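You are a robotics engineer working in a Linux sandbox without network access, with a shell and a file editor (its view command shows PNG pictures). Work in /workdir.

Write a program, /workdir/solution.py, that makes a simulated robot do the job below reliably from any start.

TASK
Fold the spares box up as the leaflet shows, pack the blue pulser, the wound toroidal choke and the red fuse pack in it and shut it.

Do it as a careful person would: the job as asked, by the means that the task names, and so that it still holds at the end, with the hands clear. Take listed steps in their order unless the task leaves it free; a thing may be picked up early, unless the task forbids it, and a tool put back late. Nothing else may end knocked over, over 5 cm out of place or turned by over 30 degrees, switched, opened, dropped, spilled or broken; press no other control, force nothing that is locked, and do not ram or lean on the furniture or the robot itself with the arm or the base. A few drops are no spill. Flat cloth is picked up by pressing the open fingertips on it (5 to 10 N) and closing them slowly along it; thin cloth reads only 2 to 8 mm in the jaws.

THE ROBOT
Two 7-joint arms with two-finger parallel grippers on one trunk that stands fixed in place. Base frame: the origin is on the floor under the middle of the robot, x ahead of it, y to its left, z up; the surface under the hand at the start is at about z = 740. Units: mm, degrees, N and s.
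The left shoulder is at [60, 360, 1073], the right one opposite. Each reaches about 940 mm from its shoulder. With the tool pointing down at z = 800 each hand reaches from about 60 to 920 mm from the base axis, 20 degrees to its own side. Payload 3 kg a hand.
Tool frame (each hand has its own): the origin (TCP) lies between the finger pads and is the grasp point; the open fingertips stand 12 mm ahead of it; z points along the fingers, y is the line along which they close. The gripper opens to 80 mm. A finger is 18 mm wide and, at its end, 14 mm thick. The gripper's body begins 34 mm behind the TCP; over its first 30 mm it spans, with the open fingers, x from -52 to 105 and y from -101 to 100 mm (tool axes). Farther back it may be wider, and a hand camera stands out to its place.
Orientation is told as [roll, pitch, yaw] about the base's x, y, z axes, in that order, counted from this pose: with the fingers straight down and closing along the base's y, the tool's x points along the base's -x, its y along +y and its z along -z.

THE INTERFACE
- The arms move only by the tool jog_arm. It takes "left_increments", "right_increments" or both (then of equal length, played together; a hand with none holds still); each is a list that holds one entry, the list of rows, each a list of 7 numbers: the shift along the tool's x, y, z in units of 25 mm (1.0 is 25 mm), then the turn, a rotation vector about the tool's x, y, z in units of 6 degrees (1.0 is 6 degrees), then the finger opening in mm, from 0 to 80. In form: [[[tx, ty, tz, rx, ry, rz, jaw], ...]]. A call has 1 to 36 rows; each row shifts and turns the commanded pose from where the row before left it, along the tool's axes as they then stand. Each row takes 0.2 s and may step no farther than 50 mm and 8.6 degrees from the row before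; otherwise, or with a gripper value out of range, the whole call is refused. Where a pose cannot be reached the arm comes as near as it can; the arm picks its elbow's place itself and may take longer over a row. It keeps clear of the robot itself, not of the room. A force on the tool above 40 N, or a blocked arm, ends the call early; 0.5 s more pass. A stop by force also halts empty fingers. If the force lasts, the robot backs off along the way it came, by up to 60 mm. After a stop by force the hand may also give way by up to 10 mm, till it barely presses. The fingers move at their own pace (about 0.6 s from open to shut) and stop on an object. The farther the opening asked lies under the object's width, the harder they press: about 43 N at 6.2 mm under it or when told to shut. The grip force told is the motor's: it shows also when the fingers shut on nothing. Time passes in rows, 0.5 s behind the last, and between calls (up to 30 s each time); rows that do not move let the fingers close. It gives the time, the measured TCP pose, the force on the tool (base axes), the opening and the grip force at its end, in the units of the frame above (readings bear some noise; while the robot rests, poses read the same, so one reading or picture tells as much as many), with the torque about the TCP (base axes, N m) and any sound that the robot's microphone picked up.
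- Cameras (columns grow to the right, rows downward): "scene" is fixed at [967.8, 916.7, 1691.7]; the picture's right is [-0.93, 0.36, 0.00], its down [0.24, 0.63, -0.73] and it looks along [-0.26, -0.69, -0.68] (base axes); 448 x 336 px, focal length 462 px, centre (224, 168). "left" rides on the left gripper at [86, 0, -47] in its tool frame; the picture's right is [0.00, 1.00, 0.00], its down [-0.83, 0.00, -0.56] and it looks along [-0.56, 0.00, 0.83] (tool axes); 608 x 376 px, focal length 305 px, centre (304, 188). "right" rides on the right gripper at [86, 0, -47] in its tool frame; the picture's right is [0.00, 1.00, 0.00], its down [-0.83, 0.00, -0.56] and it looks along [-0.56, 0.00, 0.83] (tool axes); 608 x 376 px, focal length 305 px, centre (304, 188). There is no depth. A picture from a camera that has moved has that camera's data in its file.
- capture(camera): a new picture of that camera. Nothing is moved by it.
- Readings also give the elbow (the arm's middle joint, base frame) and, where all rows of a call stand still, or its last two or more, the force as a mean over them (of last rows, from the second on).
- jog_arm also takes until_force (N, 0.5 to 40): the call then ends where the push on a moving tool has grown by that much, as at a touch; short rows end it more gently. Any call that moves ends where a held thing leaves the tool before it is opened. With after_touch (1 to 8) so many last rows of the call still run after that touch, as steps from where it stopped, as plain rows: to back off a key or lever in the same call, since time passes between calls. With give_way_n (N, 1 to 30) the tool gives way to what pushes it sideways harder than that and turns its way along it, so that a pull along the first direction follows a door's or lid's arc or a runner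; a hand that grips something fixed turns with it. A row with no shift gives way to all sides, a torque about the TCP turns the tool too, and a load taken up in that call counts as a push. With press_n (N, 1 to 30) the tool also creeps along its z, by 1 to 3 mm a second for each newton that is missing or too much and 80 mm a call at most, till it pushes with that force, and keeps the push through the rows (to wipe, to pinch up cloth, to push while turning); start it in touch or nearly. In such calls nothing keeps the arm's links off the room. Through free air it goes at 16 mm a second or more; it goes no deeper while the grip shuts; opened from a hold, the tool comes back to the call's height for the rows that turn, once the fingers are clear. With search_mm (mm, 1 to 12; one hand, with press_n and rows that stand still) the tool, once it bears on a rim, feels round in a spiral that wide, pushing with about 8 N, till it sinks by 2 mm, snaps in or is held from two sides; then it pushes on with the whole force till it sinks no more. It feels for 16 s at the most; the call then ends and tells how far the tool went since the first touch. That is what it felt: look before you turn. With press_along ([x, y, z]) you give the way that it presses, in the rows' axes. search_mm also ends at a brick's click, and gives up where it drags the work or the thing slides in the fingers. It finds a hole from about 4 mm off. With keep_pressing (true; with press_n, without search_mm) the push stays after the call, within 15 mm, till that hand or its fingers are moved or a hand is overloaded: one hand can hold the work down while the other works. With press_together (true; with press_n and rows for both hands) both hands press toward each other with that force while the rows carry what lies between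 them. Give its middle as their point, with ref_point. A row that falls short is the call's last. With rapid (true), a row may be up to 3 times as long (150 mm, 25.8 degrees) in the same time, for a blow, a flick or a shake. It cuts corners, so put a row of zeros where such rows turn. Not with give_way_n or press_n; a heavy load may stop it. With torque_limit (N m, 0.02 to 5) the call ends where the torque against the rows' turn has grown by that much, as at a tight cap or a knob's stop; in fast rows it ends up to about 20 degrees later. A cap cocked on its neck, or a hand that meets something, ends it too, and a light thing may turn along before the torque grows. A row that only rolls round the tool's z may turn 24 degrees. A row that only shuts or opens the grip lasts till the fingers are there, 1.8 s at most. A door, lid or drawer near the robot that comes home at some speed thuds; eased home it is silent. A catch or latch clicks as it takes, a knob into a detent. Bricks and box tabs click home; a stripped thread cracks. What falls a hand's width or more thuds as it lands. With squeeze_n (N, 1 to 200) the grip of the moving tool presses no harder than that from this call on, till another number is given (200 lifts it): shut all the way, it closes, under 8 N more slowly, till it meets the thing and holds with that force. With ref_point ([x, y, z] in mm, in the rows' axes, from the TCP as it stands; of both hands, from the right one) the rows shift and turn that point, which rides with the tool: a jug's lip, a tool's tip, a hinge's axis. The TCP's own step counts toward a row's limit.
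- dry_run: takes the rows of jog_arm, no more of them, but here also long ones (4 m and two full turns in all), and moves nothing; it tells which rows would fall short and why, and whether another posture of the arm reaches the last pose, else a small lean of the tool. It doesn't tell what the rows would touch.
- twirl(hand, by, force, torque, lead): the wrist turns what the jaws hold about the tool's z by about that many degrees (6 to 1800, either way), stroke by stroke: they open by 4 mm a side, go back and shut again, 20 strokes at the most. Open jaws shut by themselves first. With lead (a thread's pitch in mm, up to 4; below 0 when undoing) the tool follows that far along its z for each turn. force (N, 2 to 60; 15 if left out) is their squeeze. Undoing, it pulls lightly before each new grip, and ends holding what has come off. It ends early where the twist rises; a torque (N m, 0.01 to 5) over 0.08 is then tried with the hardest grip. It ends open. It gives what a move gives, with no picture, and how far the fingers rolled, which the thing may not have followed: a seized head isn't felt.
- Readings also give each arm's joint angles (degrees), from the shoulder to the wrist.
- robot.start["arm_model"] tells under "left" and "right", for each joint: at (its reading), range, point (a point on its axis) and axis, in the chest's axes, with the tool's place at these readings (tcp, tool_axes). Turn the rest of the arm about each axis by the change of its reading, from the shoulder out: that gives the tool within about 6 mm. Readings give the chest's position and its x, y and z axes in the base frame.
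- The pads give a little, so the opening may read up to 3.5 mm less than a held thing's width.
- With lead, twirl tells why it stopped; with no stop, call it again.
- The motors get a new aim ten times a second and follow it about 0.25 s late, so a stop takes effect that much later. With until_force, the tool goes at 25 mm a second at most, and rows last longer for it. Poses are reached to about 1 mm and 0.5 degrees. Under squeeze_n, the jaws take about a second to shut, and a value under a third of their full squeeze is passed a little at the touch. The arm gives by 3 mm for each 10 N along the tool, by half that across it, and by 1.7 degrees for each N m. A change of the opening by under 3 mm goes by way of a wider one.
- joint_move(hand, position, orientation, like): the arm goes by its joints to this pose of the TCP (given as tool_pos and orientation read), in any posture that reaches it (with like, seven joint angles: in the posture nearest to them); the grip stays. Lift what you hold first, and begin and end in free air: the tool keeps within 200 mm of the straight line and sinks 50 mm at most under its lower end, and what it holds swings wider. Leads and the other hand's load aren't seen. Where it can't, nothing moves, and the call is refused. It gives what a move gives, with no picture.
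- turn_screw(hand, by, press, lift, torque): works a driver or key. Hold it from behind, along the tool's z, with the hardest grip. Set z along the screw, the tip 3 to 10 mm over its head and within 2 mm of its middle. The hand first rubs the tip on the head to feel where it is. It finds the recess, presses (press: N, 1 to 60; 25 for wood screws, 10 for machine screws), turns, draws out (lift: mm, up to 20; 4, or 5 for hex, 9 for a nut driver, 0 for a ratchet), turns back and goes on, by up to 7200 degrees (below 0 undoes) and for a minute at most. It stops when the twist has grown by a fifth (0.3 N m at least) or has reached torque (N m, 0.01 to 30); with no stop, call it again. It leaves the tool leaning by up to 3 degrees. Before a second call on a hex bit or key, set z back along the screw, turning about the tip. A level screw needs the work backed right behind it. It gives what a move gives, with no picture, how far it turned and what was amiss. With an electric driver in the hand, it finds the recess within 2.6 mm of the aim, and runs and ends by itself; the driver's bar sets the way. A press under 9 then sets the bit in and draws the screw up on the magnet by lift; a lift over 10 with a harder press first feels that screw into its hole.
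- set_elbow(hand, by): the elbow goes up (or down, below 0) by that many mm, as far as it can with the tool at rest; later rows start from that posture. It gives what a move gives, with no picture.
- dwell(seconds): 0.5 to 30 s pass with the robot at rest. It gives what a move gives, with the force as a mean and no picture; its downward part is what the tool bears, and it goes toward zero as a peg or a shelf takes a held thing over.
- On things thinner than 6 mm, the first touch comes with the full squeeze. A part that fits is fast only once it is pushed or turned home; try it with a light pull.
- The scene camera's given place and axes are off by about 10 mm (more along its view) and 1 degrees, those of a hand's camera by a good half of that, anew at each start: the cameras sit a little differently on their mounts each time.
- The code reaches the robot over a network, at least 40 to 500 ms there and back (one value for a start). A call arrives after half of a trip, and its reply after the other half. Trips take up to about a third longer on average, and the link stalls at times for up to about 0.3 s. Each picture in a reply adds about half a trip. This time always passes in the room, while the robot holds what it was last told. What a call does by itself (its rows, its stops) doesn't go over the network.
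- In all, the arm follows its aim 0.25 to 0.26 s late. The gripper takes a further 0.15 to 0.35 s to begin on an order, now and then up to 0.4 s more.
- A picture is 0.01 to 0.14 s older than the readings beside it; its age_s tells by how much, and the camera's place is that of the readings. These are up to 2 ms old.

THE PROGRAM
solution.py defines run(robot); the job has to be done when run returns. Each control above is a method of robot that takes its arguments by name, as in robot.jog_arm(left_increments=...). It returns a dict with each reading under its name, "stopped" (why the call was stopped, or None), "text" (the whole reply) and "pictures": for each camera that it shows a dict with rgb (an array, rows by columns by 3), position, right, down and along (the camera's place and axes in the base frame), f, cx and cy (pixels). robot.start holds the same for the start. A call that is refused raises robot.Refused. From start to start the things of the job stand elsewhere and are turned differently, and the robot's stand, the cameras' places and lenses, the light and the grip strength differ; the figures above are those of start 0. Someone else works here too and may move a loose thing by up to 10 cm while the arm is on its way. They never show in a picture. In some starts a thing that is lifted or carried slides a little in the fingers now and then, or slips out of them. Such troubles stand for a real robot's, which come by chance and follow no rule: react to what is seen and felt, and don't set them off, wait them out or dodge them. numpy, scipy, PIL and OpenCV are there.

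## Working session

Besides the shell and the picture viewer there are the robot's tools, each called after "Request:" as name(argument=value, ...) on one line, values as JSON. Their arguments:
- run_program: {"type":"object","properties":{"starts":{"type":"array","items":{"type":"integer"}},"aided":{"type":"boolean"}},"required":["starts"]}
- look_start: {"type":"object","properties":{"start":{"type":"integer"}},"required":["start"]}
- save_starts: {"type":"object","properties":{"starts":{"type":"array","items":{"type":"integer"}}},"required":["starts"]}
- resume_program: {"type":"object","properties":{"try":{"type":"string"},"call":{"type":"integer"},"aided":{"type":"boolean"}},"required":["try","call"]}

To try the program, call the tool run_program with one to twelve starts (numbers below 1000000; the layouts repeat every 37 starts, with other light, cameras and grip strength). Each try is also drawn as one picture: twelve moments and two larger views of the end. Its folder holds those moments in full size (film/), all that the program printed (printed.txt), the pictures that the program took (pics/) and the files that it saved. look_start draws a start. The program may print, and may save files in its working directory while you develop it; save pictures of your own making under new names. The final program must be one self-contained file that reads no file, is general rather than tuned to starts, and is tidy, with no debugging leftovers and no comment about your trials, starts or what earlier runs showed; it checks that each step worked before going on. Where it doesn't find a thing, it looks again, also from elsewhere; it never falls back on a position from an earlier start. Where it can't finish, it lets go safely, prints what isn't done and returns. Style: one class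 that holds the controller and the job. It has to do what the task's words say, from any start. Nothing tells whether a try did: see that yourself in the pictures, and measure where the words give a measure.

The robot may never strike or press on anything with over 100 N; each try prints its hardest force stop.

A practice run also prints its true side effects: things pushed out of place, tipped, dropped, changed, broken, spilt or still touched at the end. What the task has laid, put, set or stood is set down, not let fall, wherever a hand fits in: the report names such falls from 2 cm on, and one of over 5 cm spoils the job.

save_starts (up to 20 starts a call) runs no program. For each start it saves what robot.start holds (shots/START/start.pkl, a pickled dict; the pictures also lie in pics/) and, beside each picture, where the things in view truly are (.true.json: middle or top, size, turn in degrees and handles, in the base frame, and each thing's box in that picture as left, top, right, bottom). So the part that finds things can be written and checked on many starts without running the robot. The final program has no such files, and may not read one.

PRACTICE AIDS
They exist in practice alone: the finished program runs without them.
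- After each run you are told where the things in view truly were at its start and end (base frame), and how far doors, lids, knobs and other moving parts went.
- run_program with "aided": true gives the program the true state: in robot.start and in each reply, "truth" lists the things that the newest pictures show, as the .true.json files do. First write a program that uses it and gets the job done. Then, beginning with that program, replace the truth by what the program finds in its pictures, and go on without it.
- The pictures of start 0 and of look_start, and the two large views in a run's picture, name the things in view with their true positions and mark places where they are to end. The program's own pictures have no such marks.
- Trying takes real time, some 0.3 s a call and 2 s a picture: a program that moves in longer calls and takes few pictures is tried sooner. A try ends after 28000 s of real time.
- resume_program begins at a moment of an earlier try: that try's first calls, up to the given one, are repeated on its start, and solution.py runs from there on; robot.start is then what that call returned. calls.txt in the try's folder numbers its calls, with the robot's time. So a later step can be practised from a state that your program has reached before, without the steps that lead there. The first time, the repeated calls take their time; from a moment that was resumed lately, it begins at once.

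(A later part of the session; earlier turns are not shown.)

Request:
run_program(starts=[17,20,35,19,1,44,36,24], aided=true)

```text
start 17: the program ran to its end; ended at 508 s after 194 calls; force stops 5, the hardest at 40 N; side effects: none; picture: runs/091_start17/film.png
truly, at the start (base frame, mm): spares box middle [503.0, 60.0, 741.0], turned -24.0 degrees; blue pulser middle [933.0, 292.0, 750.0], turned -18.0 degrees; spares box inside top [503.0, 62.0, 743.0], turned -24.0 degrees; wound toroidal choke middle [752.0, 45.0, 750.0], turned -107.0 degrees; red fuse pack middle [605.0, -214.0, 750.0], turned 125.0 degrees; spares box right front ear middle [556.0, -79.0, 741.0], turned to -0.0 degrees (shut 90.0, open 0.0); spares box inner wall middle [438.0, -83.0, 741.0], turned to -0.0 degrees (shut 90.0, open 0.0); spares box wall top middle [449.0, -59.0, 741.0], turned to -0.0 degrees (shut 90.0, open 0.0); spares box front wall middle [460.0, -34.0, 741.0], turned to -0.0 degrees (shut 90.0, open 0.0); spares box right side middle [599.0, 17.0, 741.0], turned to 0.0 degrees (shut 90.0, open 0.0); spares box lid middle [585.0, 244.0, 741.0], turned to -0.0 degrees (shut 90.0, open 0.0); spares box lid flap middle [623.0, 329.0, 741.0], turned to 0.0 degrees (shut 90.0, open 0.0); spares box right lid wing middle [673.0, 208.0, 741.0], turned to 0.0 degrees (shut 90.0, open 0.0); spares box left lid wing middle [499.0, 286.0, 741.0], turned to 0.0 degrees (shut 90.0, open 0.0); spares box left front ear middle [363.0, 8.0, 741.0], turned to -0.0 degrees (shut 90.0, open 0.0); spares box back wall middle [545.0, 155.0, 741.0], turned to -0.0 degrees (shut 90.0, open 0.0)
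truly, at the end (base frame, mm): spares box middle [480.0, 1.0, 741.0], turned -34.0 degrees; blue pulser middle [933.0, 292.0, 750.0], turned -18.0 degrees; spares box inside top [481.0, 2.0, 743.0], turned -34.0 degrees; wound toroidal choke middle [752.0, 45.0, 750.0], turned -107.0 degrees; red fuse pack middle [605.0, -214.0, 750.0], turned 125.0 degrees; spares box lid flap middle [633.0, 226.0, 814.0], turned to 58.4 degrees (shut 90.0, open 0.0); spares box wall top middle [438.0, -62.0, 790.0], turned to 79.9 degrees (shut 90.0, open 0.0); spares box left lid wing middle [526.0, 204.0, 792.0], turned to 92.6 degrees (shut 90.0, open 0.0); spares box right side middle [548.0, -45.0, 766.0], turned to 91.0 degrees (shut 90.0, open 0.0); spares box lid middle [591.0, 164.0, 773.0], turned to 5.9 degrees (shut 90.0, open 0.0); spares box front wall middle [436.0, -65.0, 766.0], turned to 89.5 degrees (shut 90.0, open 0.0); spares box right lid wing middle [651.0, 120.0, 792.0], turned to 97.8 degrees (shut 90.0, open 0.0); spares box right back ear middle [569.0, 35.0, 765.0], turned to 84.6 degrees (shut 90.0, open 0.0); spares box left side middle [413.0, 47.0, 766.0], turned to 88.8 degrees (shut 90.0, open 0.0); spares box left back ear middle [478.0, 96.0, 766.0], turned to 85.8 degrees (shut 90.0, open 0.0); spares box back wall middle [538.0, 86.0, 746.0], turned to 11.5 degrees (shut 90.0, open 0.0)
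truly, parts that move: spares box right front ear turns from 90 (shut) to 0 (open) degrees: -0 at the start, -43.7 to 92.8 on the way, 89.6 at the end; spares box inner wall turns from 90 (shut) to 0 (open) degrees: -0 at the start, -0 to 134.2 on the way, 102 at the end; spares box wall top turns from 90 (shut) to 0 (open) degrees: -0 at the start, -0 to 82.6 on the way, 79.9 at the end; spares box front wall turns from 90 (shut) to 0 (open) degrees: -0 at the start, -0.1 to 90.6 on the way, 89.5 at the end; spares box right side turns from 90 (shut) to 0 (open) degrees: 0 at the start, 0 to 150.9 on the way, 91 at the end; spares box lid turns from 90 (shut) to 0 (open) degrees: -0 at the start, -0.8 to 13.5 on the way, 5.9 at the end; spares box lid flap turns from 90 (shut) to 0 (open) degrees: 0 at the start, 0 to 88.2 on the way, 58.4 at the end; spares box right lid wing turns from 90 (shut) to 0 (open) degrees: 0 at the start, 0 to 170.8 on the way, 97.8 at the end

start 20: the program ran to its end; ended at 533 s after 221 calls; force stops 1, the hardest at 40 N; side effects: none; picture: runs/091_start20/film.png
truly, at the start (base frame, mm): spares box middle [504.0, -36.0, 741.0], turned -112.0 degrees; blue pulser middle [821.0, -183.0, 750.0], turned 78.0 degrees; spares box inside top [506.0, -37.0, 743.0], turned -112.0 degrees; wound toroidal choke middle [586.0, -227.0, 750.0], turned -120.0 degrees; red fuse pack middle [439.0, -223.0, 750.0], turned -123.0 degrees; leaflet middle [607.0, -408.0, 873.0], turned 174.0 degrees; spares box left back ear middle [640.0, 22.0, 741.0], turned to 0.0 degrees (shut 90.0, open 0.0); spares box left side middle [545.0, 62.0, 741.0], turned to 0.0 degrees (shut 90.0, open 0.0); spares box left lid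 wing middle [730.0, -26.0, 741.0], turned to 0.0 degrees (shut 90.0, open 0.0); spares box right back ear middle [559.0, -173.0, 741.0], turned to 0.0 degrees (shut 90.0, open 0.0); spares box right side middle [464.0, -134.0, 741.0], turned to 0.0 degrees (shut 90.0, open 0.0); spares box back wall middle [600.0, -75.0, 741.0], turned to -0.0 degrees (shut 90.0, open 0.0); spares box left front ear middle [448.0, 102.0, 741.0], turned to -0.0 degrees (shut 90.0, open 0.0); spares box right front ear middle [367.0, -93.0, 741.0], turned to -0.0 degrees (shut 90.0, open 0.0); spares box lid middle [690.0, -113.0, 741.0], turned to 0.0 degrees (shut 90.0, open 0.0); spares box right lid wing middle [657.0, -202.0, 741.0], turned to 0.0 degrees (shut 90.0, open 0.0)
truly, at the end (base frame, mm): spares box middle [516.0, -34.0, 741.0], turned -113.0 degrees; blue pulser middle [503.0, -8.0, 753.0], turned 66.0 degrees; spares box inside top [517.0, -35.0, 743.0], turned -113.0 degrees; wound toroidal choke middle [586.0, -227.0, 750.0], turned -120.0 degrees; red fuse pack middle [439.0, -223.0, 750.0], turned -123.0 degrees; spares box right lid wing middle [656.0, -176.0, 811.0], turned to 98.5 degrees (shut 90.0, open 0.0); spares box lid flap middle [751.0, -136.0, 844.0], turned to 66.2 degrees (shut 90.0, open 0.0); spares box wall top middle [446.0, -4.0, 790.0], turned to 76.2 degrees (shut 90.0, open 0.0); spares box lid middle [690.0, -110.0, 793.0], turned to -0.7 degrees (shut 90.0, open 0.0); spares box right back ear middle [565.0, -116.0, 766.0], turned to 86.2 degrees (shut 90.0, open 0.0); spares box left lid wing middle [715.0, -40.0, 811.0], turned to 98.9 degrees (shut 90.0, open 0.0); spares box inner wall middle [449.0, -6.0, 767.0], turned to 102.7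 degrees (shut 90.0, open 0.0); spares box front wall middle [443.0, -3.0, 766.0], turned to 89.6 degrees (shut 90.0, open 0.0); spares box back wall middle [608.0, -75.0, 752.0], turned to 25.5 degrees (shut 90.0, open 0.0); spares box left side middle [548.0, 40.0, 766.0], turned to 89.8 degrees (shut 90.0, open 0.0); spares box right front ear middle [425.0, -53.0, 766.0], turned to 89.6 degrees (shut 90.0, open 0.0)
truly, parts that move: spares box left back ear turns from 90 (shut) to 0 (open) degrees: 0 at the start, -57.2 to 91.8 on the way, 83.6 at the end; spares box left side turns from 90 (shut) to 0 (open) degrees: 0 at the start, 0 to 154.5 on the way, 89.8 at the end; spares box left lid wing turns from 90 (shut) to 0 (open) degrees: 0 at the start, 0 to 172 on the way, 98.9 at the end; spares box right back ear turns from 90 (shut) to 0 (open) degrees: 0 at the start, -46.1 to 93.7 on the way, 86.2 at the end; spares box right side turns from 90 (shut) to 0 (open) degrees: 0 at the start, 0 to 151.4 on the way, 88.7 at the end; spares box back wall turns from 90 (shut) to 0 (open) degrees: -0 at the start, -1 to 25.6 on the way, 25.5 at the end; spares box left front ear turns from 90 (shut) to 0 (open) degrees: -0 at the start, -57.2 to 90.1 on the way, 89.6 at the end; spares box right front ear turns from 90 (shut) to 0 (open) degrees: -0 at the start, -46.1 to 90.2 on the way, 89.6 at the end

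start 35: the program ran to its end; ended at 665 s after 280 calls; force stops 0; side effects: none; picture: runs/091_start35/film.png
truly, at the start (base frame, mm): spares box middle [564.0, -86.0, 741.0], turned 68.0 degrees; blue pulser middle [800.0, -240.0, 750.0], turned -124.0 degrees; spares box inside top [562.0, -85.0, 743.0], turned 68.0 degrees; wound toroidal choke middle [384.0, -225.0, 750.0], turned -16.0 degrees; red fuse pack middle [494.0, -259.0, 750.0], turned 123.0 degrees; leaflet middle [556.0, -417.0, 873.0], turned -176.0 degrees; spares box right lid wing middle [411.0, 80.0, 741.0], turned to 0.0 degrees (shut 90.0, open 0.0); spares box lid middle [378.0, -9.0, 741.0], turned to 0.0 degrees (shut 90.0, open 0.0); spares box right back ear middle [509.0, 51.0, 741.0], turned to 0.0 degrees (shut 90.0, open 0.0); spares box back wall middle [468.0, -47.0, 741.0], turned to -0.0 degrees (shut 90.0, open 0.0); spares box lid flap middle [291.0, 26.0, 741.0], turned to -0.0 degrees (shut 90.0, open 0.0); spares box left lid wing middle [338.0, -96.0, 741.0], turned to 0.0 degrees (shut 90.0, open 0.0); spares box left back ear middle [429.0, -144.0, 741.0], turned to 0.0 degrees (shut 90.0, open 0.0); spares box right side middle [604.0, 12.0, 741.0], turned to 0.0 degrees (shut 90.0, open 0.0); spares box left front ear middle [620.0, -224.0, 741.0], turned to -0.0 degrees (shut 90.0, open 0.0); spares box left side middle [523.0, -184.0, 741.0], turned to -0.0 degrees (shut 90.0, open 0.0)
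truly, at the end (base frame, mm): spares box middle [627.0, -110.0, 741.0], turned 67.0 degrees; spares box lid middle [621.0, -108.0, 789.0], turned to 92.9 degrees (shut 90.0, open 0.0); spares box wall top middle [697.0, -140.0, 790.0], turned to 74.2 degrees (shut 90.0, open 0.0); spares box right lid wing middle [652.0, -40.0, 771.0], turned to 98.8 degrees (shut 90.0, open 0.0); spares box lid flap middle [690.0, -136.0, 769.0], turned to 86.8 degrees (shut 90.0, open 0.0); spares box right side middle [659.0, -35.0, 766.0], turned to 89.6 degrees (shut 90.0, open 0.0); spares box inner wall middle [694.0, -138.0, 768.0], turned to 104.7 degrees (shut 90.0, open 0.0); spares box front wall middle [700.0, -141.0, 766.0], turned to 89.7 degrees (shut 90.0, open 0.0); spares box left lid wing middle [595.0, -177.0, 771.0], turned to 98.8 degrees (shut 90.0, open 0.0); spares box back wall middle [553.0, -79.0, 766.0], turned to 87.4 degrees (shut 90.0, open 0.0); spares box left side middle [596.0, -185.0, 766.0], turned to 90.0 degrees (shut 90.0, open 0.0); leaflet middle [556.0, -417.0, 873.0], turned -176.0 degrees; small toroid middle [972.0, -5.0, 757.0], turned 180.0 degrees; strike ring middle [1040.0, -170.0, 755.0], turned 180.0 degrees; ring rest middle [1040.0, -170.0, 745.0], turned 180.0 degrees
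truly, parts that move: spares box right lid wing turns from 90 (shut) to 0 (open) degrees: 0 at the start, 0 to 172 on the way, 98.8 at the end; spares box lid turns from 90 (shut) to 0 (open) degrees: 0 at the start, -0.7 to 92.9 on the way, 92.9 at the end; spares box right back ear turns from 90 (shut) to 0 (open) degrees: 0 at the start, -35.9 to 91.5 on the way, 89.4 at the end; spares box back wall turns from 90 (shut) to 0 (open) degrees: -0 at the start, -1.1 to 90.5 on the way, 87.4 at the end; spares box lid flap turns from 90 (shut) to 0 (open) degrees: -0 at the start, -0 to 128.2 on the way, 86.8 at the end; spares box left lid wing turns from 90 (shut) to 0 (open) degrees: 0 at the start, 0 to 172 on the way, 98.8 at the end; spares box left back ear turns from 90 (shut) to 0 (open) degrees: 0 at the start, -56.1 to 92.3 on the way, 90 at the end; spares box right side turns from 90 (shut) to 0 (open) degrees: 0 at the start, 0 to 148.9 on the way, 89.6 at the end

start 19: the program ran to its end; ended at 639 s after 285 calls; force stops 0; side effects: none; picture: runs/091_start19/film.png
truly, at the start (base frame, mm): spares box middle [517.0, -79.0, 741.0], turned -102.0 degrees; blue pulser middle [907.0, -284.0, 750.0], turned -36.0 degrees; spares box inside top [518.0, -80.0, 743.0], turned -102.0 degrees; wound toroidal choke middle [746.0, -296.0, 750.0], turned -26.0 degrees; red fuse pack middle [328.0, -269.0, 750.0], turned 66.0 degrees; leaflet middle [541.0, -489.0, 873.0], turned -173.0 degrees; spares box left back ear middle [639.0, 2.0, 741.0], turned to 0.0 degrees (shut 90.0, open 0.0); spares box left side middle [539.0, 24.0, 741.0], turned to -0.0 degrees (shut 90.0, open 0.0); spares box back wall middle [618.0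, -101.0, 741.0], turned to -0.0 degrees (shut 90.0, open 0.0); spares box left lid wing middle [737.0, -29.0, 741.0], turned to 0.0 degrees (shut 90.0, open 0.0); spares box right front ear middle [392.0, -160.0, 741.0], turned to -0.0 degrees (shut 90.0, open 0.0); spares box right side middle [494.0, -183.0, 741.0], turned to 0.0 degrees (shut 90.0, open 0.0); spares box lid middle [713.0, -122.0, 741.0], turned to 0.0 degrees (shut 90.0, open 0.0); spares box left front ear middle [437.0, 46.0, 741.0], turned to -0.0 degrees (shut 90.0, open 0.0); spares box front wall middle [416.0, -57.0, 741.0], turned to -0.0 degrees (shut 90.0, open 0.0); spares box right back ear middle [595.0, -204.0, 741.0], turned to 0.0 degrees (shut 90.0, open 0.0)
truly, at the end (base frame, mm): spares box middle [341.0, -42.0, 741.0], turned -101.0 degrees; spares box lid middle [348.0, -44.0, 791.0], turned to 91.5 degrees (shut 90.0, open 0.0); spares box wall top middle [266.0, -28.0, 790.0], turned to 77.6 degrees (shut 90.0, open 0.0); spares box left lid wing middle [359.0, 30.0, 773.0], turned to 98.9 degrees (shut 90.0, open 0.0); spares box lid flap middle [275.0, -29.0, 773.0], turned to 88.0 degrees (shut 90.0, open 0.0); spares box inner wall middle [270.0, -28.0, 767.0], turned to 101.4 degrees (shut 90.0, open 0.0); spares box left side middle [357.0, 38.0, 766.0], turned to 89.6 degrees (shut 90.0, open 0.0); spares box front wall middle [263.0, -27.0, 766.0], turned to 89.6 degrees (shut 90.0, open 0.0); spares box right lid wing middle [330.0, -116.0, 773.0], turned to 98.4 degrees (shut 90.0, open 0.0); spares box right side middle [325.0, -122.0, 766.0], turned to 90.1 degrees (shut 90.0, open 0.0)
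truly, parts that move: spares box left back ear turns from 90 (shut) to 0 (open) degrees: 0 at the start, -55.9 to 91 on the way, 89.4 at the end; spares box left side turns from 90 (shut) to 0 (open) degrees: -0 at the start, -0 to 154.2 on the way, 89.6 at the end; spares box back wall turns from 90 (shut) to 0 (open) degrees: -0 at the start, -1.1 to 90.5 on the way, 87.3 at the end; spares box left lid wing turns from 90 (shut) to 0 (open) degrees: 0 at the start, 0 to 172 on the way, 98.9 at the end; spares box right front ear turns from 90 (shut) to 0 (open) degrees: -0 at the start, -61.3 to 91.6 on the way, 89.6 at the end; spares box right side turns from 90 (shut) to 0 (open) degrees: 0 at the start, 0 to 155.7 on the way, 90.1 at the end; spares box lid turns from 90 (shut) to 0 (open) degrees: 0 at the start, -0.7 to 91.5 on the way, 91.5 at the end; spares box left front ear turns from 90 (shut) to 0 (open) degrees: -0 at the start, -56 to 91.6 on the way, 89.6 at the end

start 1: the program ran to its end; ended at 501 s after 176 calls; force stops 0; side effects: none; picture: runs/091_start1/film.png
truly, at the start (base frame, mm): spares box middle [553.0, 31.0, 741.0], turned -91.0 degrees; blue pulser middle [772.0, -183.0, 750.0], turned 91.0 degrees; spares box inside top [555.0, 31.0, 743.0], turned -91.0 degrees; wound toroidal choke middle [447.0, -240.0, 750.0], turned -167.0 degrees; red fuse pack middle [642.0, -201.0, 750.0], turned 151.0 degrees; leaflet middle [589.0, -381.0, 873.0], turned 179.0 degrees; spares box left back ear middle [658.0, 134.0, 741.0], turned to 0.0 degrees (shut 90.0, open 0.0); spares box left side middle [555.0, 136.0, 741.0], turned to -0.0 degrees (shut 90.0, open 0.0); spares box back wall middle [656.0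, 29.0, 741.0], turned to -0.0 degrees (shut 90.0, open 0.0); spares box left lid wing middle [759.0, 122.0, 741.0], turned to 0.0 degrees (shut 90.0, open 0.0); spares box lid middle [754.0, 27.0, 741.0], turned to 0.0 degrees (shut 90.0, open 0.0); spares box left front ear middle [450.0, 138.0, 741.0], turned to -0.0 degrees (shut 90.0, open 0.0); spares box front wall middle [450.0, 33.0, 741.0], turned to -0.0 degrees (shut 90.0, open 0.0); spares box right back ear middle [654.0, -77.0, 741.0], turned to 0.0 degrees (shut 90.0, open 0.0); spares box wall top middle [422.0, 33.0, 741.0], turned to -0.0 degrees (shut 90.0, open 0.0); spares box right side middle [551.0, -75.0, 741.0], turned to 0.0 degrees (shut 90.0, open 0.0)
truly, at the end (base frame, mm): spares box middle [434.0, 24.0, 741.0], turned -87.0 degrees; blue pulser middle [772.0, -183.0, 750.0], turned 91.0 degrees; spares box inside top [436.0, 24.0, 743.0], turned -87.0 degrees; wound toroidal choke middle [447.0, -240.0, 750.0], turned -167.0 degrees; red fuse pack middle [642.0, -201.0, 750.0], turned 151.0 degrees; spares box lid flap middle [698.0, 36.0, 832.0], turned to 55.0 degrees (shut 90.0, open 0.0); spares box left lid wing middle [619.0, 107.0, 799.0], turned to 99.1 degrees (shut 90.0, open 0.0); spares box wall top middle [358.0, 21.0, 790.0], turned to 79.1 degrees (shut 90.0, open 0.0); spares box lid middle [627.0, 33.0, 782.0], turned to 13.5 degrees (shut 90.0, open 0.0); spares box right side middle [438.0, -57.0, 766.0], turned to 90.3 degrees (shut 90.0, open 0.0); spares box right lid wing middle [626.0, -42.0, 800.0], turned to 98.4 degrees (shut 90.0, open 0.0); spares box inner wall middle [362.0, 21.0, 767.0], turned to 99.9 degrees (shut 90.0, open 0.0); spares box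 front wall middle [355.0, 21.0, 766.0], turned to 89.5 degrees (shut 90.0, open 0.0); spares box right back ear middle [514.0, -27.0, 765.0], turned to 86.2 degrees (shut 90.0, open 0.0); spares box left back ear middle [509.0, 83.0, 766.0], turned to 84.9 degrees (shut 90.0, open 0.0); spares box back wall middle [537.0, 29.0, 746.0], turned to 11.2 degrees (shut 90.0, open 0.0)
truly, parts that move: spares box left back ear turns from 90 (shut) to 0 (open) degrees: 0 at the start, -48 to 93.2 on the way, 84.9 at the end; spares box left side turns from 90 (shut) to 0 (open) degrees: -0 at the start, -0 to 151.9 on the way, 88.9 at the end; spares box back wall turns from 90 (shut) to 0 (open) degrees: -0 at the start, -1.3 to 77.9 on the way, 11.2 at the end; spares box left lid wing turns from 90 (shut) to 0 (open) degrees: 0 at the start, 0 to 172 on the way, 99.1 at the end; spares box lid turns from 90 (shut) to 0 (open) degrees: 0 at the start, -2 to 37.7 on the way, 13.5 at the end; spares box left front ear turns from 90 (shut) to 0 (open) degrees: -0 at the start, -48.1 to 91.4 on the way, 89.6 at the end; spares box front wall turns from 90 (shut) to 0 (open) degrees: -0 at the start, -0.1 to 90.6 on the way, 89.5 at the end; spares box right back ear turns from 90 (shut) to 0 (open) degrees: 0 at the start, -53.6 to 92.4 on the way, 86.2 at the end

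start 44: the program ran to its end; ended at 579 s after 259 calls; force stops 0; side effects: none; picture: runs/091_start44/film.png
truly, at the start (base frame, mm): spares box middle [473.0, 16.0, 741.0], turned -102.0 degrees; blue pulser middle [887.0, -150.0, 750.0], turned 63.0 degrees; spares box inside top [475.0, 16.0, 743.0], turned -102.0 degrees; wound toroidal choke middle [600.0, -209.0, 750.0], turned -51.0 degrees; red fuse pack middle [378.0, -232.0, 750.0], turned 106.0 degrees; spares box left side middle [494.0, 120.0, 741.0], turned to 0.0 degrees (shut 90.0, open 0.0); leaflet middle [669.0, -363.0, 873.0], turned -178.0 degrees; spares box front wall middle [372.0, 37.0, 741.0], turned to -0.0 degrees (shut 90.0, open 0.0); spares box left front ear middle [391.0, 141.0, 741.0], turned to -0.0 degrees (shut 90.0, open 0.0); spares box left back ear middle [595.0, 99.0, 741.0], turned to 0.0 degrees (shut 90.0, open 0.0); spares box back wall middle [574.0, -5.0, 741.0], turned to -0.0 degrees (shut 90.0, open 0.0); spares box wall top middle [345.0, 42.0, 741.0], turned to -0.0 degrees (shut 90.0, open 0.0); spares box right side middle [452.0, -87.0, 741.0], turned to 0.0 degrees (shut 90.0, open 0.0); spares box right back ear middle [552.0, -108.0, 741.0], turned to 0.0 degrees (shut 90.0, open 0.0); spares box inner wall middle [318.0, 48.0, 741.0], turned to 0.0 degrees (shut 90.0, open 0.0); spares box right front ear middle [349.0, -66.0, 741.0], turned to -0.0 degrees (shut 90.0, open 0.0)
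truly, at the end (base frame, mm): spares box middle [465.0, 26.0, 741.0], turned -101.0 degrees; spares box wall top middle [390.0, 40.0, 790.0], turned to 77.9 degrees (shut 90.0, open 0.0); spares box lid middle [472.0, 24.0, 786.0], turned to 94.9 degrees (shut 90.0, open 0.0); spares box inner wall middle [394.0, 39.0, 767.0], turned to 101.1 degrees (shut 90.0, open 0.0); spares box front wall middle [387.0, 40.0, 766.0], turned to 89.5 degrees (shut 90.0, open 0.0); spares box lid flap middle [398.0, 38.0, 764.0], turned to 84.9 degrees (shut 90.0, open 0.0); spares box right lid wing middle [456.0, -48.0, 768.0], turned to 98.2 degrees (shut 90.0, open 0.0); spares box right side middle [450.0, -54.0, 766.0], turned to 89.7 degrees (shut 90.0, open 0.0); spares box left lid wing middle [483.0, 98.0, 768.0], turned to 98.1 degrees (shut 90.0, open 0.0); spares box left side middle [480.0, 106.0, 766.0], turned to 89.8 degrees (shut 90.0, open 0.0); spares box back wall middle [544.0, 11.0, 766.0], turned to 87.6 degrees (shut 90.0, open 0.0)
truly, parts that move: spares box left side turns from 90 (shut) to 0 (open) degrees: 0 at the start, 0 to 154 on the way, 89.8 at the end; spares box front wall turns from 90 (shut) to 0 (open) degrees: -0 at the start, -0.2 to 90.6 on the way, 89.5 at the end; spares box left front ear turns from 90 (shut) to 0 (open) degrees: -0 at the start, -55.5 to 90 on the way, 89.6 at the end; spares box left back ear turns from 90 (shut) to 0 (open) degrees: 0 at the start, -55.5 to 92.4 on the way, 90 at the end; spares box back wall turns from 90 (shut) to 0 (open) degrees: -0 at the start, -0.7 to 90.5 on the way, 87.6 at the end; spares box wall top turns from 90 (shut) to 0 (open) degrees: -0 at the start, -0 to 84.2 on the way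, 77.9 at the end; spares box right side turns from 90 (shut) to 0 (open) degrees: 0 at the start, 0 to 154 on the way, 89.7 at the end; spares box right back ear turns from 90 (shut) to 0 (open) degrees: 0 at the start, -55.5 to 92.5 on the way, 89.4 at the end

start 36: the program ran to its end; ended at 662 s after 274 calls; force stops 2, the hardest at 40 N; side effects: none; picture: runs/091_start36/film.png
truly, at the start (base frame, mm): spares box middle [588.0, 109.0, 741.0], turned -45.0 degrees; blue pulser middle [876.0, 23.0, 750.0], turned 69.0 degrees; spares box inside top [589.0, 110.0, 743.0], turned -45.0 degrees; wound toroidal choke middle [732.0, -70.0, 750.0], turned 166.0 degrees; red fuse pack middle [619.0, -122.0, 750.0], turned 176.0 degrees; spares box right front ear middle [588.0, -40.0, 741.0], turned to -0.0 degrees (shut 90.0, open 0.0); spares box left side middle [513.0, 183.0, 741.0], turned to 0.0 degrees (shut 90.0, open 0.0); spares box left back ear middle [585.0, 256.0, 741.0], turned to 0.0 degrees (shut 90.0, open 0.0); spares box inner wall middle [477.0, -3.0, 741.0], turned to 0.0 degrees (shut 90.0, open 0.0); spares box wall top middle [496.0, 16.0, 741.0], turned to -0.0 degrees (shut 90.0, open 0.0); spares box front wall middle [515.0, 35.0, 741.0], turned to -0.0 degrees (shut 90.0, open 0.0); spares box left front ear middle [439.0, 109.0, 741.0], turned to -0.0 degrees (shut 90.0, open 0.0); spares box right side middle [663.0, 34.0, 741.0], turned to 0.0 degrees (shut 90.0, open 0.0); spares box back wall middle [661.0, 182.0, 741.0], turned to -0.0 degrees (shut 90.0, open 0.0); leaflet middle [880.0, -204.0, 873.0], turned -132.0 degrees; spares box left lid wing middle [664.0, 321.0, 741.0], turned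 to 0.0 degrees (shut 90.0, open 0.0)
truly, at the end (base frame, mm): spares box middle [535.0, 25.0, 741.0], turned -43.0 degrees; spares box lid middle [540.0, 30.0, 789.0], turned to 93.1 degrees (shut 90.0, open 0.0); spares box wall top middle [483.0, -30.0, 790.0], turned to 76.1 degrees (shut 90.0, open 0.0); spares box left lid wing middle [483.0, 79.0, 770.0], turned to 98.2 degrees (shut 90.0, open 0.0); spares box lid flap middle [488.0, -24.0, 768.0], turned to 86.6 degrees (shut 90.0, open 0.0); spares box inner wall middle [485.0, -28.0, 767.0], turned to 102.8 degrees (shut 90.0, open 0.0); spares box front wall middle [480.0, -33.0, 766.0], turned to 89.6 degrees (shut 90.0, open 0.0); spares box left side middle [475.0, 81.0, 766.0], turned to 89.6 degrees (shut 90.0, open 0.0); spares box back wall middle [590.0, 83.0, 766.0], turned to 87.4 degrees (shut 90.0, open 0.0); spares box right side middle [594.0, -31.0, 766.0], turned to 89.7 degrees (shut 90.0, open 0.0); leaflet middle [880.0, -204.0, 873.0], turned -132.0 degrees
truly, parts that move: spares box right front ear turns from 90 (shut) to 0 (open) degrees: -0 at the start, -38.5 to 90.1 on the way, 89.6 at the end; spares box left side turns from 90 (shut) to 0 (open) degrees: 0 at the start, 0 to 153 on the way, 89.6 at the end; spares box left back ear turns from 90 (shut) to 0 (open) degrees: 0 at the start, -52 to 93.3 on the way, 89.4 at the end; spares box inner wall turns from 90 (shut) to 0 (open) degrees: 0 at the start, 0 to 135.6 on the way, 102.8 at the end; spares box wall top turns from 90 (shut) to 0 (open) degrees: -0 at the start, -0 to 82 on the way, 76.1 at the end; spares box front wall turns from 90 (shut) to 0 (open) degrees: -0 at the start, -0.1 to 90.7 on the way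, 89.6 at the end; spares box left front ear turns from 90 (shut) to 0 (open) degrees: -0 at the start, -52.1 to 90.4 on the way, 89.6 at the end; spares box right side turns from 90 (shut) to 0 (open) degrees: 0 at the start, 0 to 149.5 on the way, 89.7 at the end

start 24: the program ran to its end; ended at 509 s after 221 calls; force stops 1, the hardest at 40 N; side effects: kit pulser on the floor; picture: runs/091_start24/film.png
truly, at the start (base frame, mm): spares box middle [611.0, 152.0, 741.0], turned -62.0 degrees; blue pulser middle [796.0, 35.0, 750.0], turned 28.0 degrees; spares box inside top [613.0, 153.0, 743.0], turned -62.0 degrees; wound toroidal choke middle [757.0, -169.0, 750.0], turned 102.0 degrees; red fuse pack middle [742.0, -64.0, 750.0], turned 167.0 degrees; spares box left side middle [561.0, 245.0, 741.0], turned to -0.0 degrees (shut 90.0, open 0.0); spares box left front ear middle [469.0, 195.0, 741.0], turned to -0.0 degrees (shut 90.0, open 0.0); spares box left back ear middle [652.0, 293.0, 741.0], turned to 0.0 degrees (shut 90.0, open 0.0); spares box right front ear middle [569.0, 9.0, 741.0], turned to -0.0 degrees (shut 90.0, open 0.0); spares box front wall middle [520.0, 103.0, 741.0], turned to -0.0 degrees (shut 90.0, open 0.0); spares box back wall middle [702.0, 201.0, 741.0], turned to -0.0 degrees (shut 90.0, open 0.0); spares box wall top middle [496.0, 90.0, 741.0], turned to -0.0 degrees (shut 90.0, open 0.0); spares box inner wall middle [472.0, 77.0, 741.0], turned to 0.0 degrees (shut 90.0, open 0.0); spares box left lid wing middle [746.0, 332.0, 741.0], turned to 0.0 degrees (shut 90.0, open 0.0); spares box right side middle [661.0, 59.0, 741.0], turned to 0.0 degrees (shut 90.0, open 0.0); spares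 box lid middle [789.0, 247.0, 741.0], turned to 0.0 degrees (shut 90.0, open 0.0)
truly, at the end (base frame, mm): spares box middle [494.0, 78.0, 742.0], turned -62.0 degrees; spares box inside top [496.0, 79.0, 743.0], turned -62.0 degrees; wound toroidal choke middle [757.0, -169.0, 750.0], turned 102.0 degrees; red fuse pack middle [742.0, -64.0, 750.0], turned 167.0 degrees; spares box wall top middle [427.0, 42.0, 790.0], turned to 78.3 degrees (shut 90.0, open 0.0); spares box inner wall middle [431.0, 44.0, 767.0], turned to 100.7 degrees (shut 90.0, open 0.0); spares box front wall middle [425.0, 40.0, 766.0], turned to 89.5 degrees (shut 90.0, open 0.0); spares box left side middle [456.0, 150.0, 766.0], turned to 88.8 degrees (shut 90.0, open 0.0); spares box right side middle [533.0, 6.0, 766.0], turned to 88.8 degrees (shut 90.0, open 0.0); spares box left back ear middle [537.0, 164.0, 766.0], turned to 84.5 degrees (shut 90.0, open 0.0); spares box right back ear middle [589.0, 66.0, 766.0], turned to 85.7 degrees (shut 90.0, open 0.0); spares box back wall middle [585.0, 127.0, 742.0], turned to -0.1 degrees (shut 90.0, open 0.0); spares box lid middle [672.0, 173.0, 741.0], turned to 0.1 degrees (shut 90.0, open 0.0); spares box left lid wing middle [639.0, 240.0, 760.0], turned to 98.8 degrees (shut 90.0, open 0.0); spares box right lid wing middle [710.0, 109.0, 760.0], turned to 98.8 degrees (shut 90.0, open 0.0); spares box lid flap middle [744.0, 212.0, 759.0], turned to 65.0 degrees (shut 90.0, open 0.0)
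truly, parts that move: spares box left side turns from 90 (shut) to 0 (open) degrees: -0 at the start, -0 to 150.4 on the way, 88.8 at the end; spares box left front ear turns from 90 (shut) to 0 (open) degrees: -0 at the start, -42.1 to 91.1 on the way, 89.6 at the end; spares box left back ear turns from 90 (shut) to 0 (open) degrees: 0 at the start, -42.1 to 91.6 on the way, 84.5 at the end; spares box right front ear turns from 90 (shut) to 0 (open) degrees: -0 at the start, -48 to 90.8 on the way, 89.6 at the end; spares box front wall turns from 90 (shut) to 0 (open) degrees: -0 at the start, -0.2 to 90.6 on the way, 89.5 at the end; spares box back wall turns from 90 (shut) to 0 (open) degrees: -0 at the start, -1.2 to 0.7 on the way, -0.1 at the end; spares box wall top turns from 90 (shut) to 0 (open) degrees: -0 at the start, -0 to 83 on the way, 78.3 at the end; spares box inner wall turns from 90 (shut) to 0 (open) degrees: 0 at the start, -0.1 to 131.7 on the way, 100.7 at the end
```

```bash
cd /workdir; dev/S 091
```

```text
== 091_start1
  Not done: folding the back wall, and all that follows it.
  end LS89 RS90 RF90 RB86 LF90 LB85 WT79 IW100 FW89 FL55 LW99 RW99 LID14 BW12
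== 091_start17
  #91 fit // q0.84 err[-0.2 0.5 0.2] FW31/42
  #163 raise_lid t419 A[-45.5 91.1 217. ] F[-3 2 5] w2 | box=[0 -5]-0t0 RB=89 LID=13 FL=23 // left hand out of reach, : row 19 (row 19: the arm would meet the other arm; short by 10.0 mm and 1.0 degrees)
  left q[-23. 2. 55. 134. -25. 50. 23.] e[136. 321. 1389.] right q[10. 35. 26. 126. 64. -1. -97.] e[292. -279. 1289.]
  #164 raise_lid t421 A[-46.3 88.5 216.6] F[1 2 5] w2 B[81.9 -55.2 31.6] F[-3 3 27] w3 | // left hand out of reach, : row 6 (row 6: the arm would meet the other arm; short by 8.0 mm and 1.0 degrees)
  left q[-22. 1. 55. 134. -25. 50. 23.] e[136. 319. 1388.] right q[9. 36. 28. 126. 64. -2. -98.] e[296. -284. 1287.]
  #172 raise_lid t443 A[-46. 281. 30.1] F[0 -4 0] w3 B[84.2 -56.5 38. ] F[2 4 -1] w23 | box=[-2 5]-1t6 WT=79 BW=-3 LID=-1 FL=86 // stopped in row 6 (right hand): t
  #174 raise_lid t450 A[-46.3 92.7 215.9] F[-3 0 1] w3 | box=[4 -3]-0t3 RS=92 LB=88 RB=89 BW=73 LID=12 FL=21 // left hand out of reach, : row 19 (row 19: the arm would meet the other arm; short by 13.0 mm and 1.0
  left q[-31. 4. 65. 133. -28. 51. 23.] e[146. 324. 1387.] right q[8. 35. 29. 128. 69. -4. -101.] e[291. -292. 1293.]
  #175 raise_lid t452 A[-47.3 90.7 213.8] F[-3 0 -2] w3 B[84.4 -57.2 32.3] F[4 -1 32] w3 | box=[3 -3]-0t3 BW=76 LID=10 // left hand out of reach, : row 6 (row 6: the arm would meet the other arm; short by 9.0 mm 
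  left q[-31. 4. 64. 134. -28. 50. 23.] e[148. 324. 1388.] right q[8. 35. 29. 127. 69. -3. -101.] e[293. -288. 1293.]
  Not done: folding the back wall, and all that follows it.
  end LS89 RS92 RF90 RB85 LF90 LB86 WT79 IW102 FW91 FL58 LW93 RW98 LID6 BW13
== 091_start19
  #172 fit // q0.83 err[0.5 -0.2 -0. ] BW25/-0
  #285 fit // q0.80 err[1. 0.2 -0. ] FL100/88
  end LS90 RS90 RF90 RB90 LF90 LB90 WT78 IW101 FW91 FL88 LW99 RW98 LID92 BW87
== 091_start20
  #73 part // choke True [-1.8 -0.6 20. ] least0.86
  #79 part // choke True [-2.5 -0.1 -22. ] least0.86
  #179 fit // q0.76 err[-1.9 -1.1 -0.6] BW26/0
  #212 fit // q0.44 err[-2.9 -0.5 -0.6]
  #218 fit // q0.45 err[-2.4 -0.7 -0.6] RW109/99
  Not done: finding the box again, and all that follows it.
  end LS89 RS91 RF90 RB84 LF90 LB87 WT76 IW103 FW91 FL66 LW99 RW99 LID-1 BW26
== 091_start24
  #6 part // choke True [-454. 696.1 38. ] least0.45
  #119 fit // q0.82 err[-1.1 3.1 -0.1]
  #173 transfer t449 A[-123.7 31. 74.6] F[0 1 -1] w65 | // heard: thud
  #174 part // pulser False [106.9 527.1 -21.2] least0.6
  #178 part // pulser False [106.9 527.1 -21.2] least0.45
  #209 part // pulser False [106.9 527.1 -21.2] least0.45
  #218 part // pulser False [106.9 527.1 -21.2] least0.45
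  Not done: finding the blue pulser, and all that follows it.
  end LS88 RS89 RF90 RB86 LF90 LB85 WT78 IW100 FW91 FL65 LW99 RW99
== 091_start35
  #149 fit // q0.83 err[0.5 1.7 -0.2] BW23/0
  packing the blue pulser: the grasp missed
  end LS89 RS89 RF90 RB90 LF90 LB90 WT74 IW105 FW91 FL87 LW99 RW99 LID93 BW88
== 091_start36
  #192 fit // q0.67 err[0.6 -2.2 0.5]
  end LS90 RS90 RF90 RB90 LF90 LB90 WT76 IW103 FW91 FL87 LW99 RW99 LID93 BW87
== 091_start44
  packing the red fuse pack: the grasp missed
  end LS89 RS90 RF90 RB90 LF90 LB90 WT78 IW101 FW91 BW88 FL85 LW99 RW99 LID95
```

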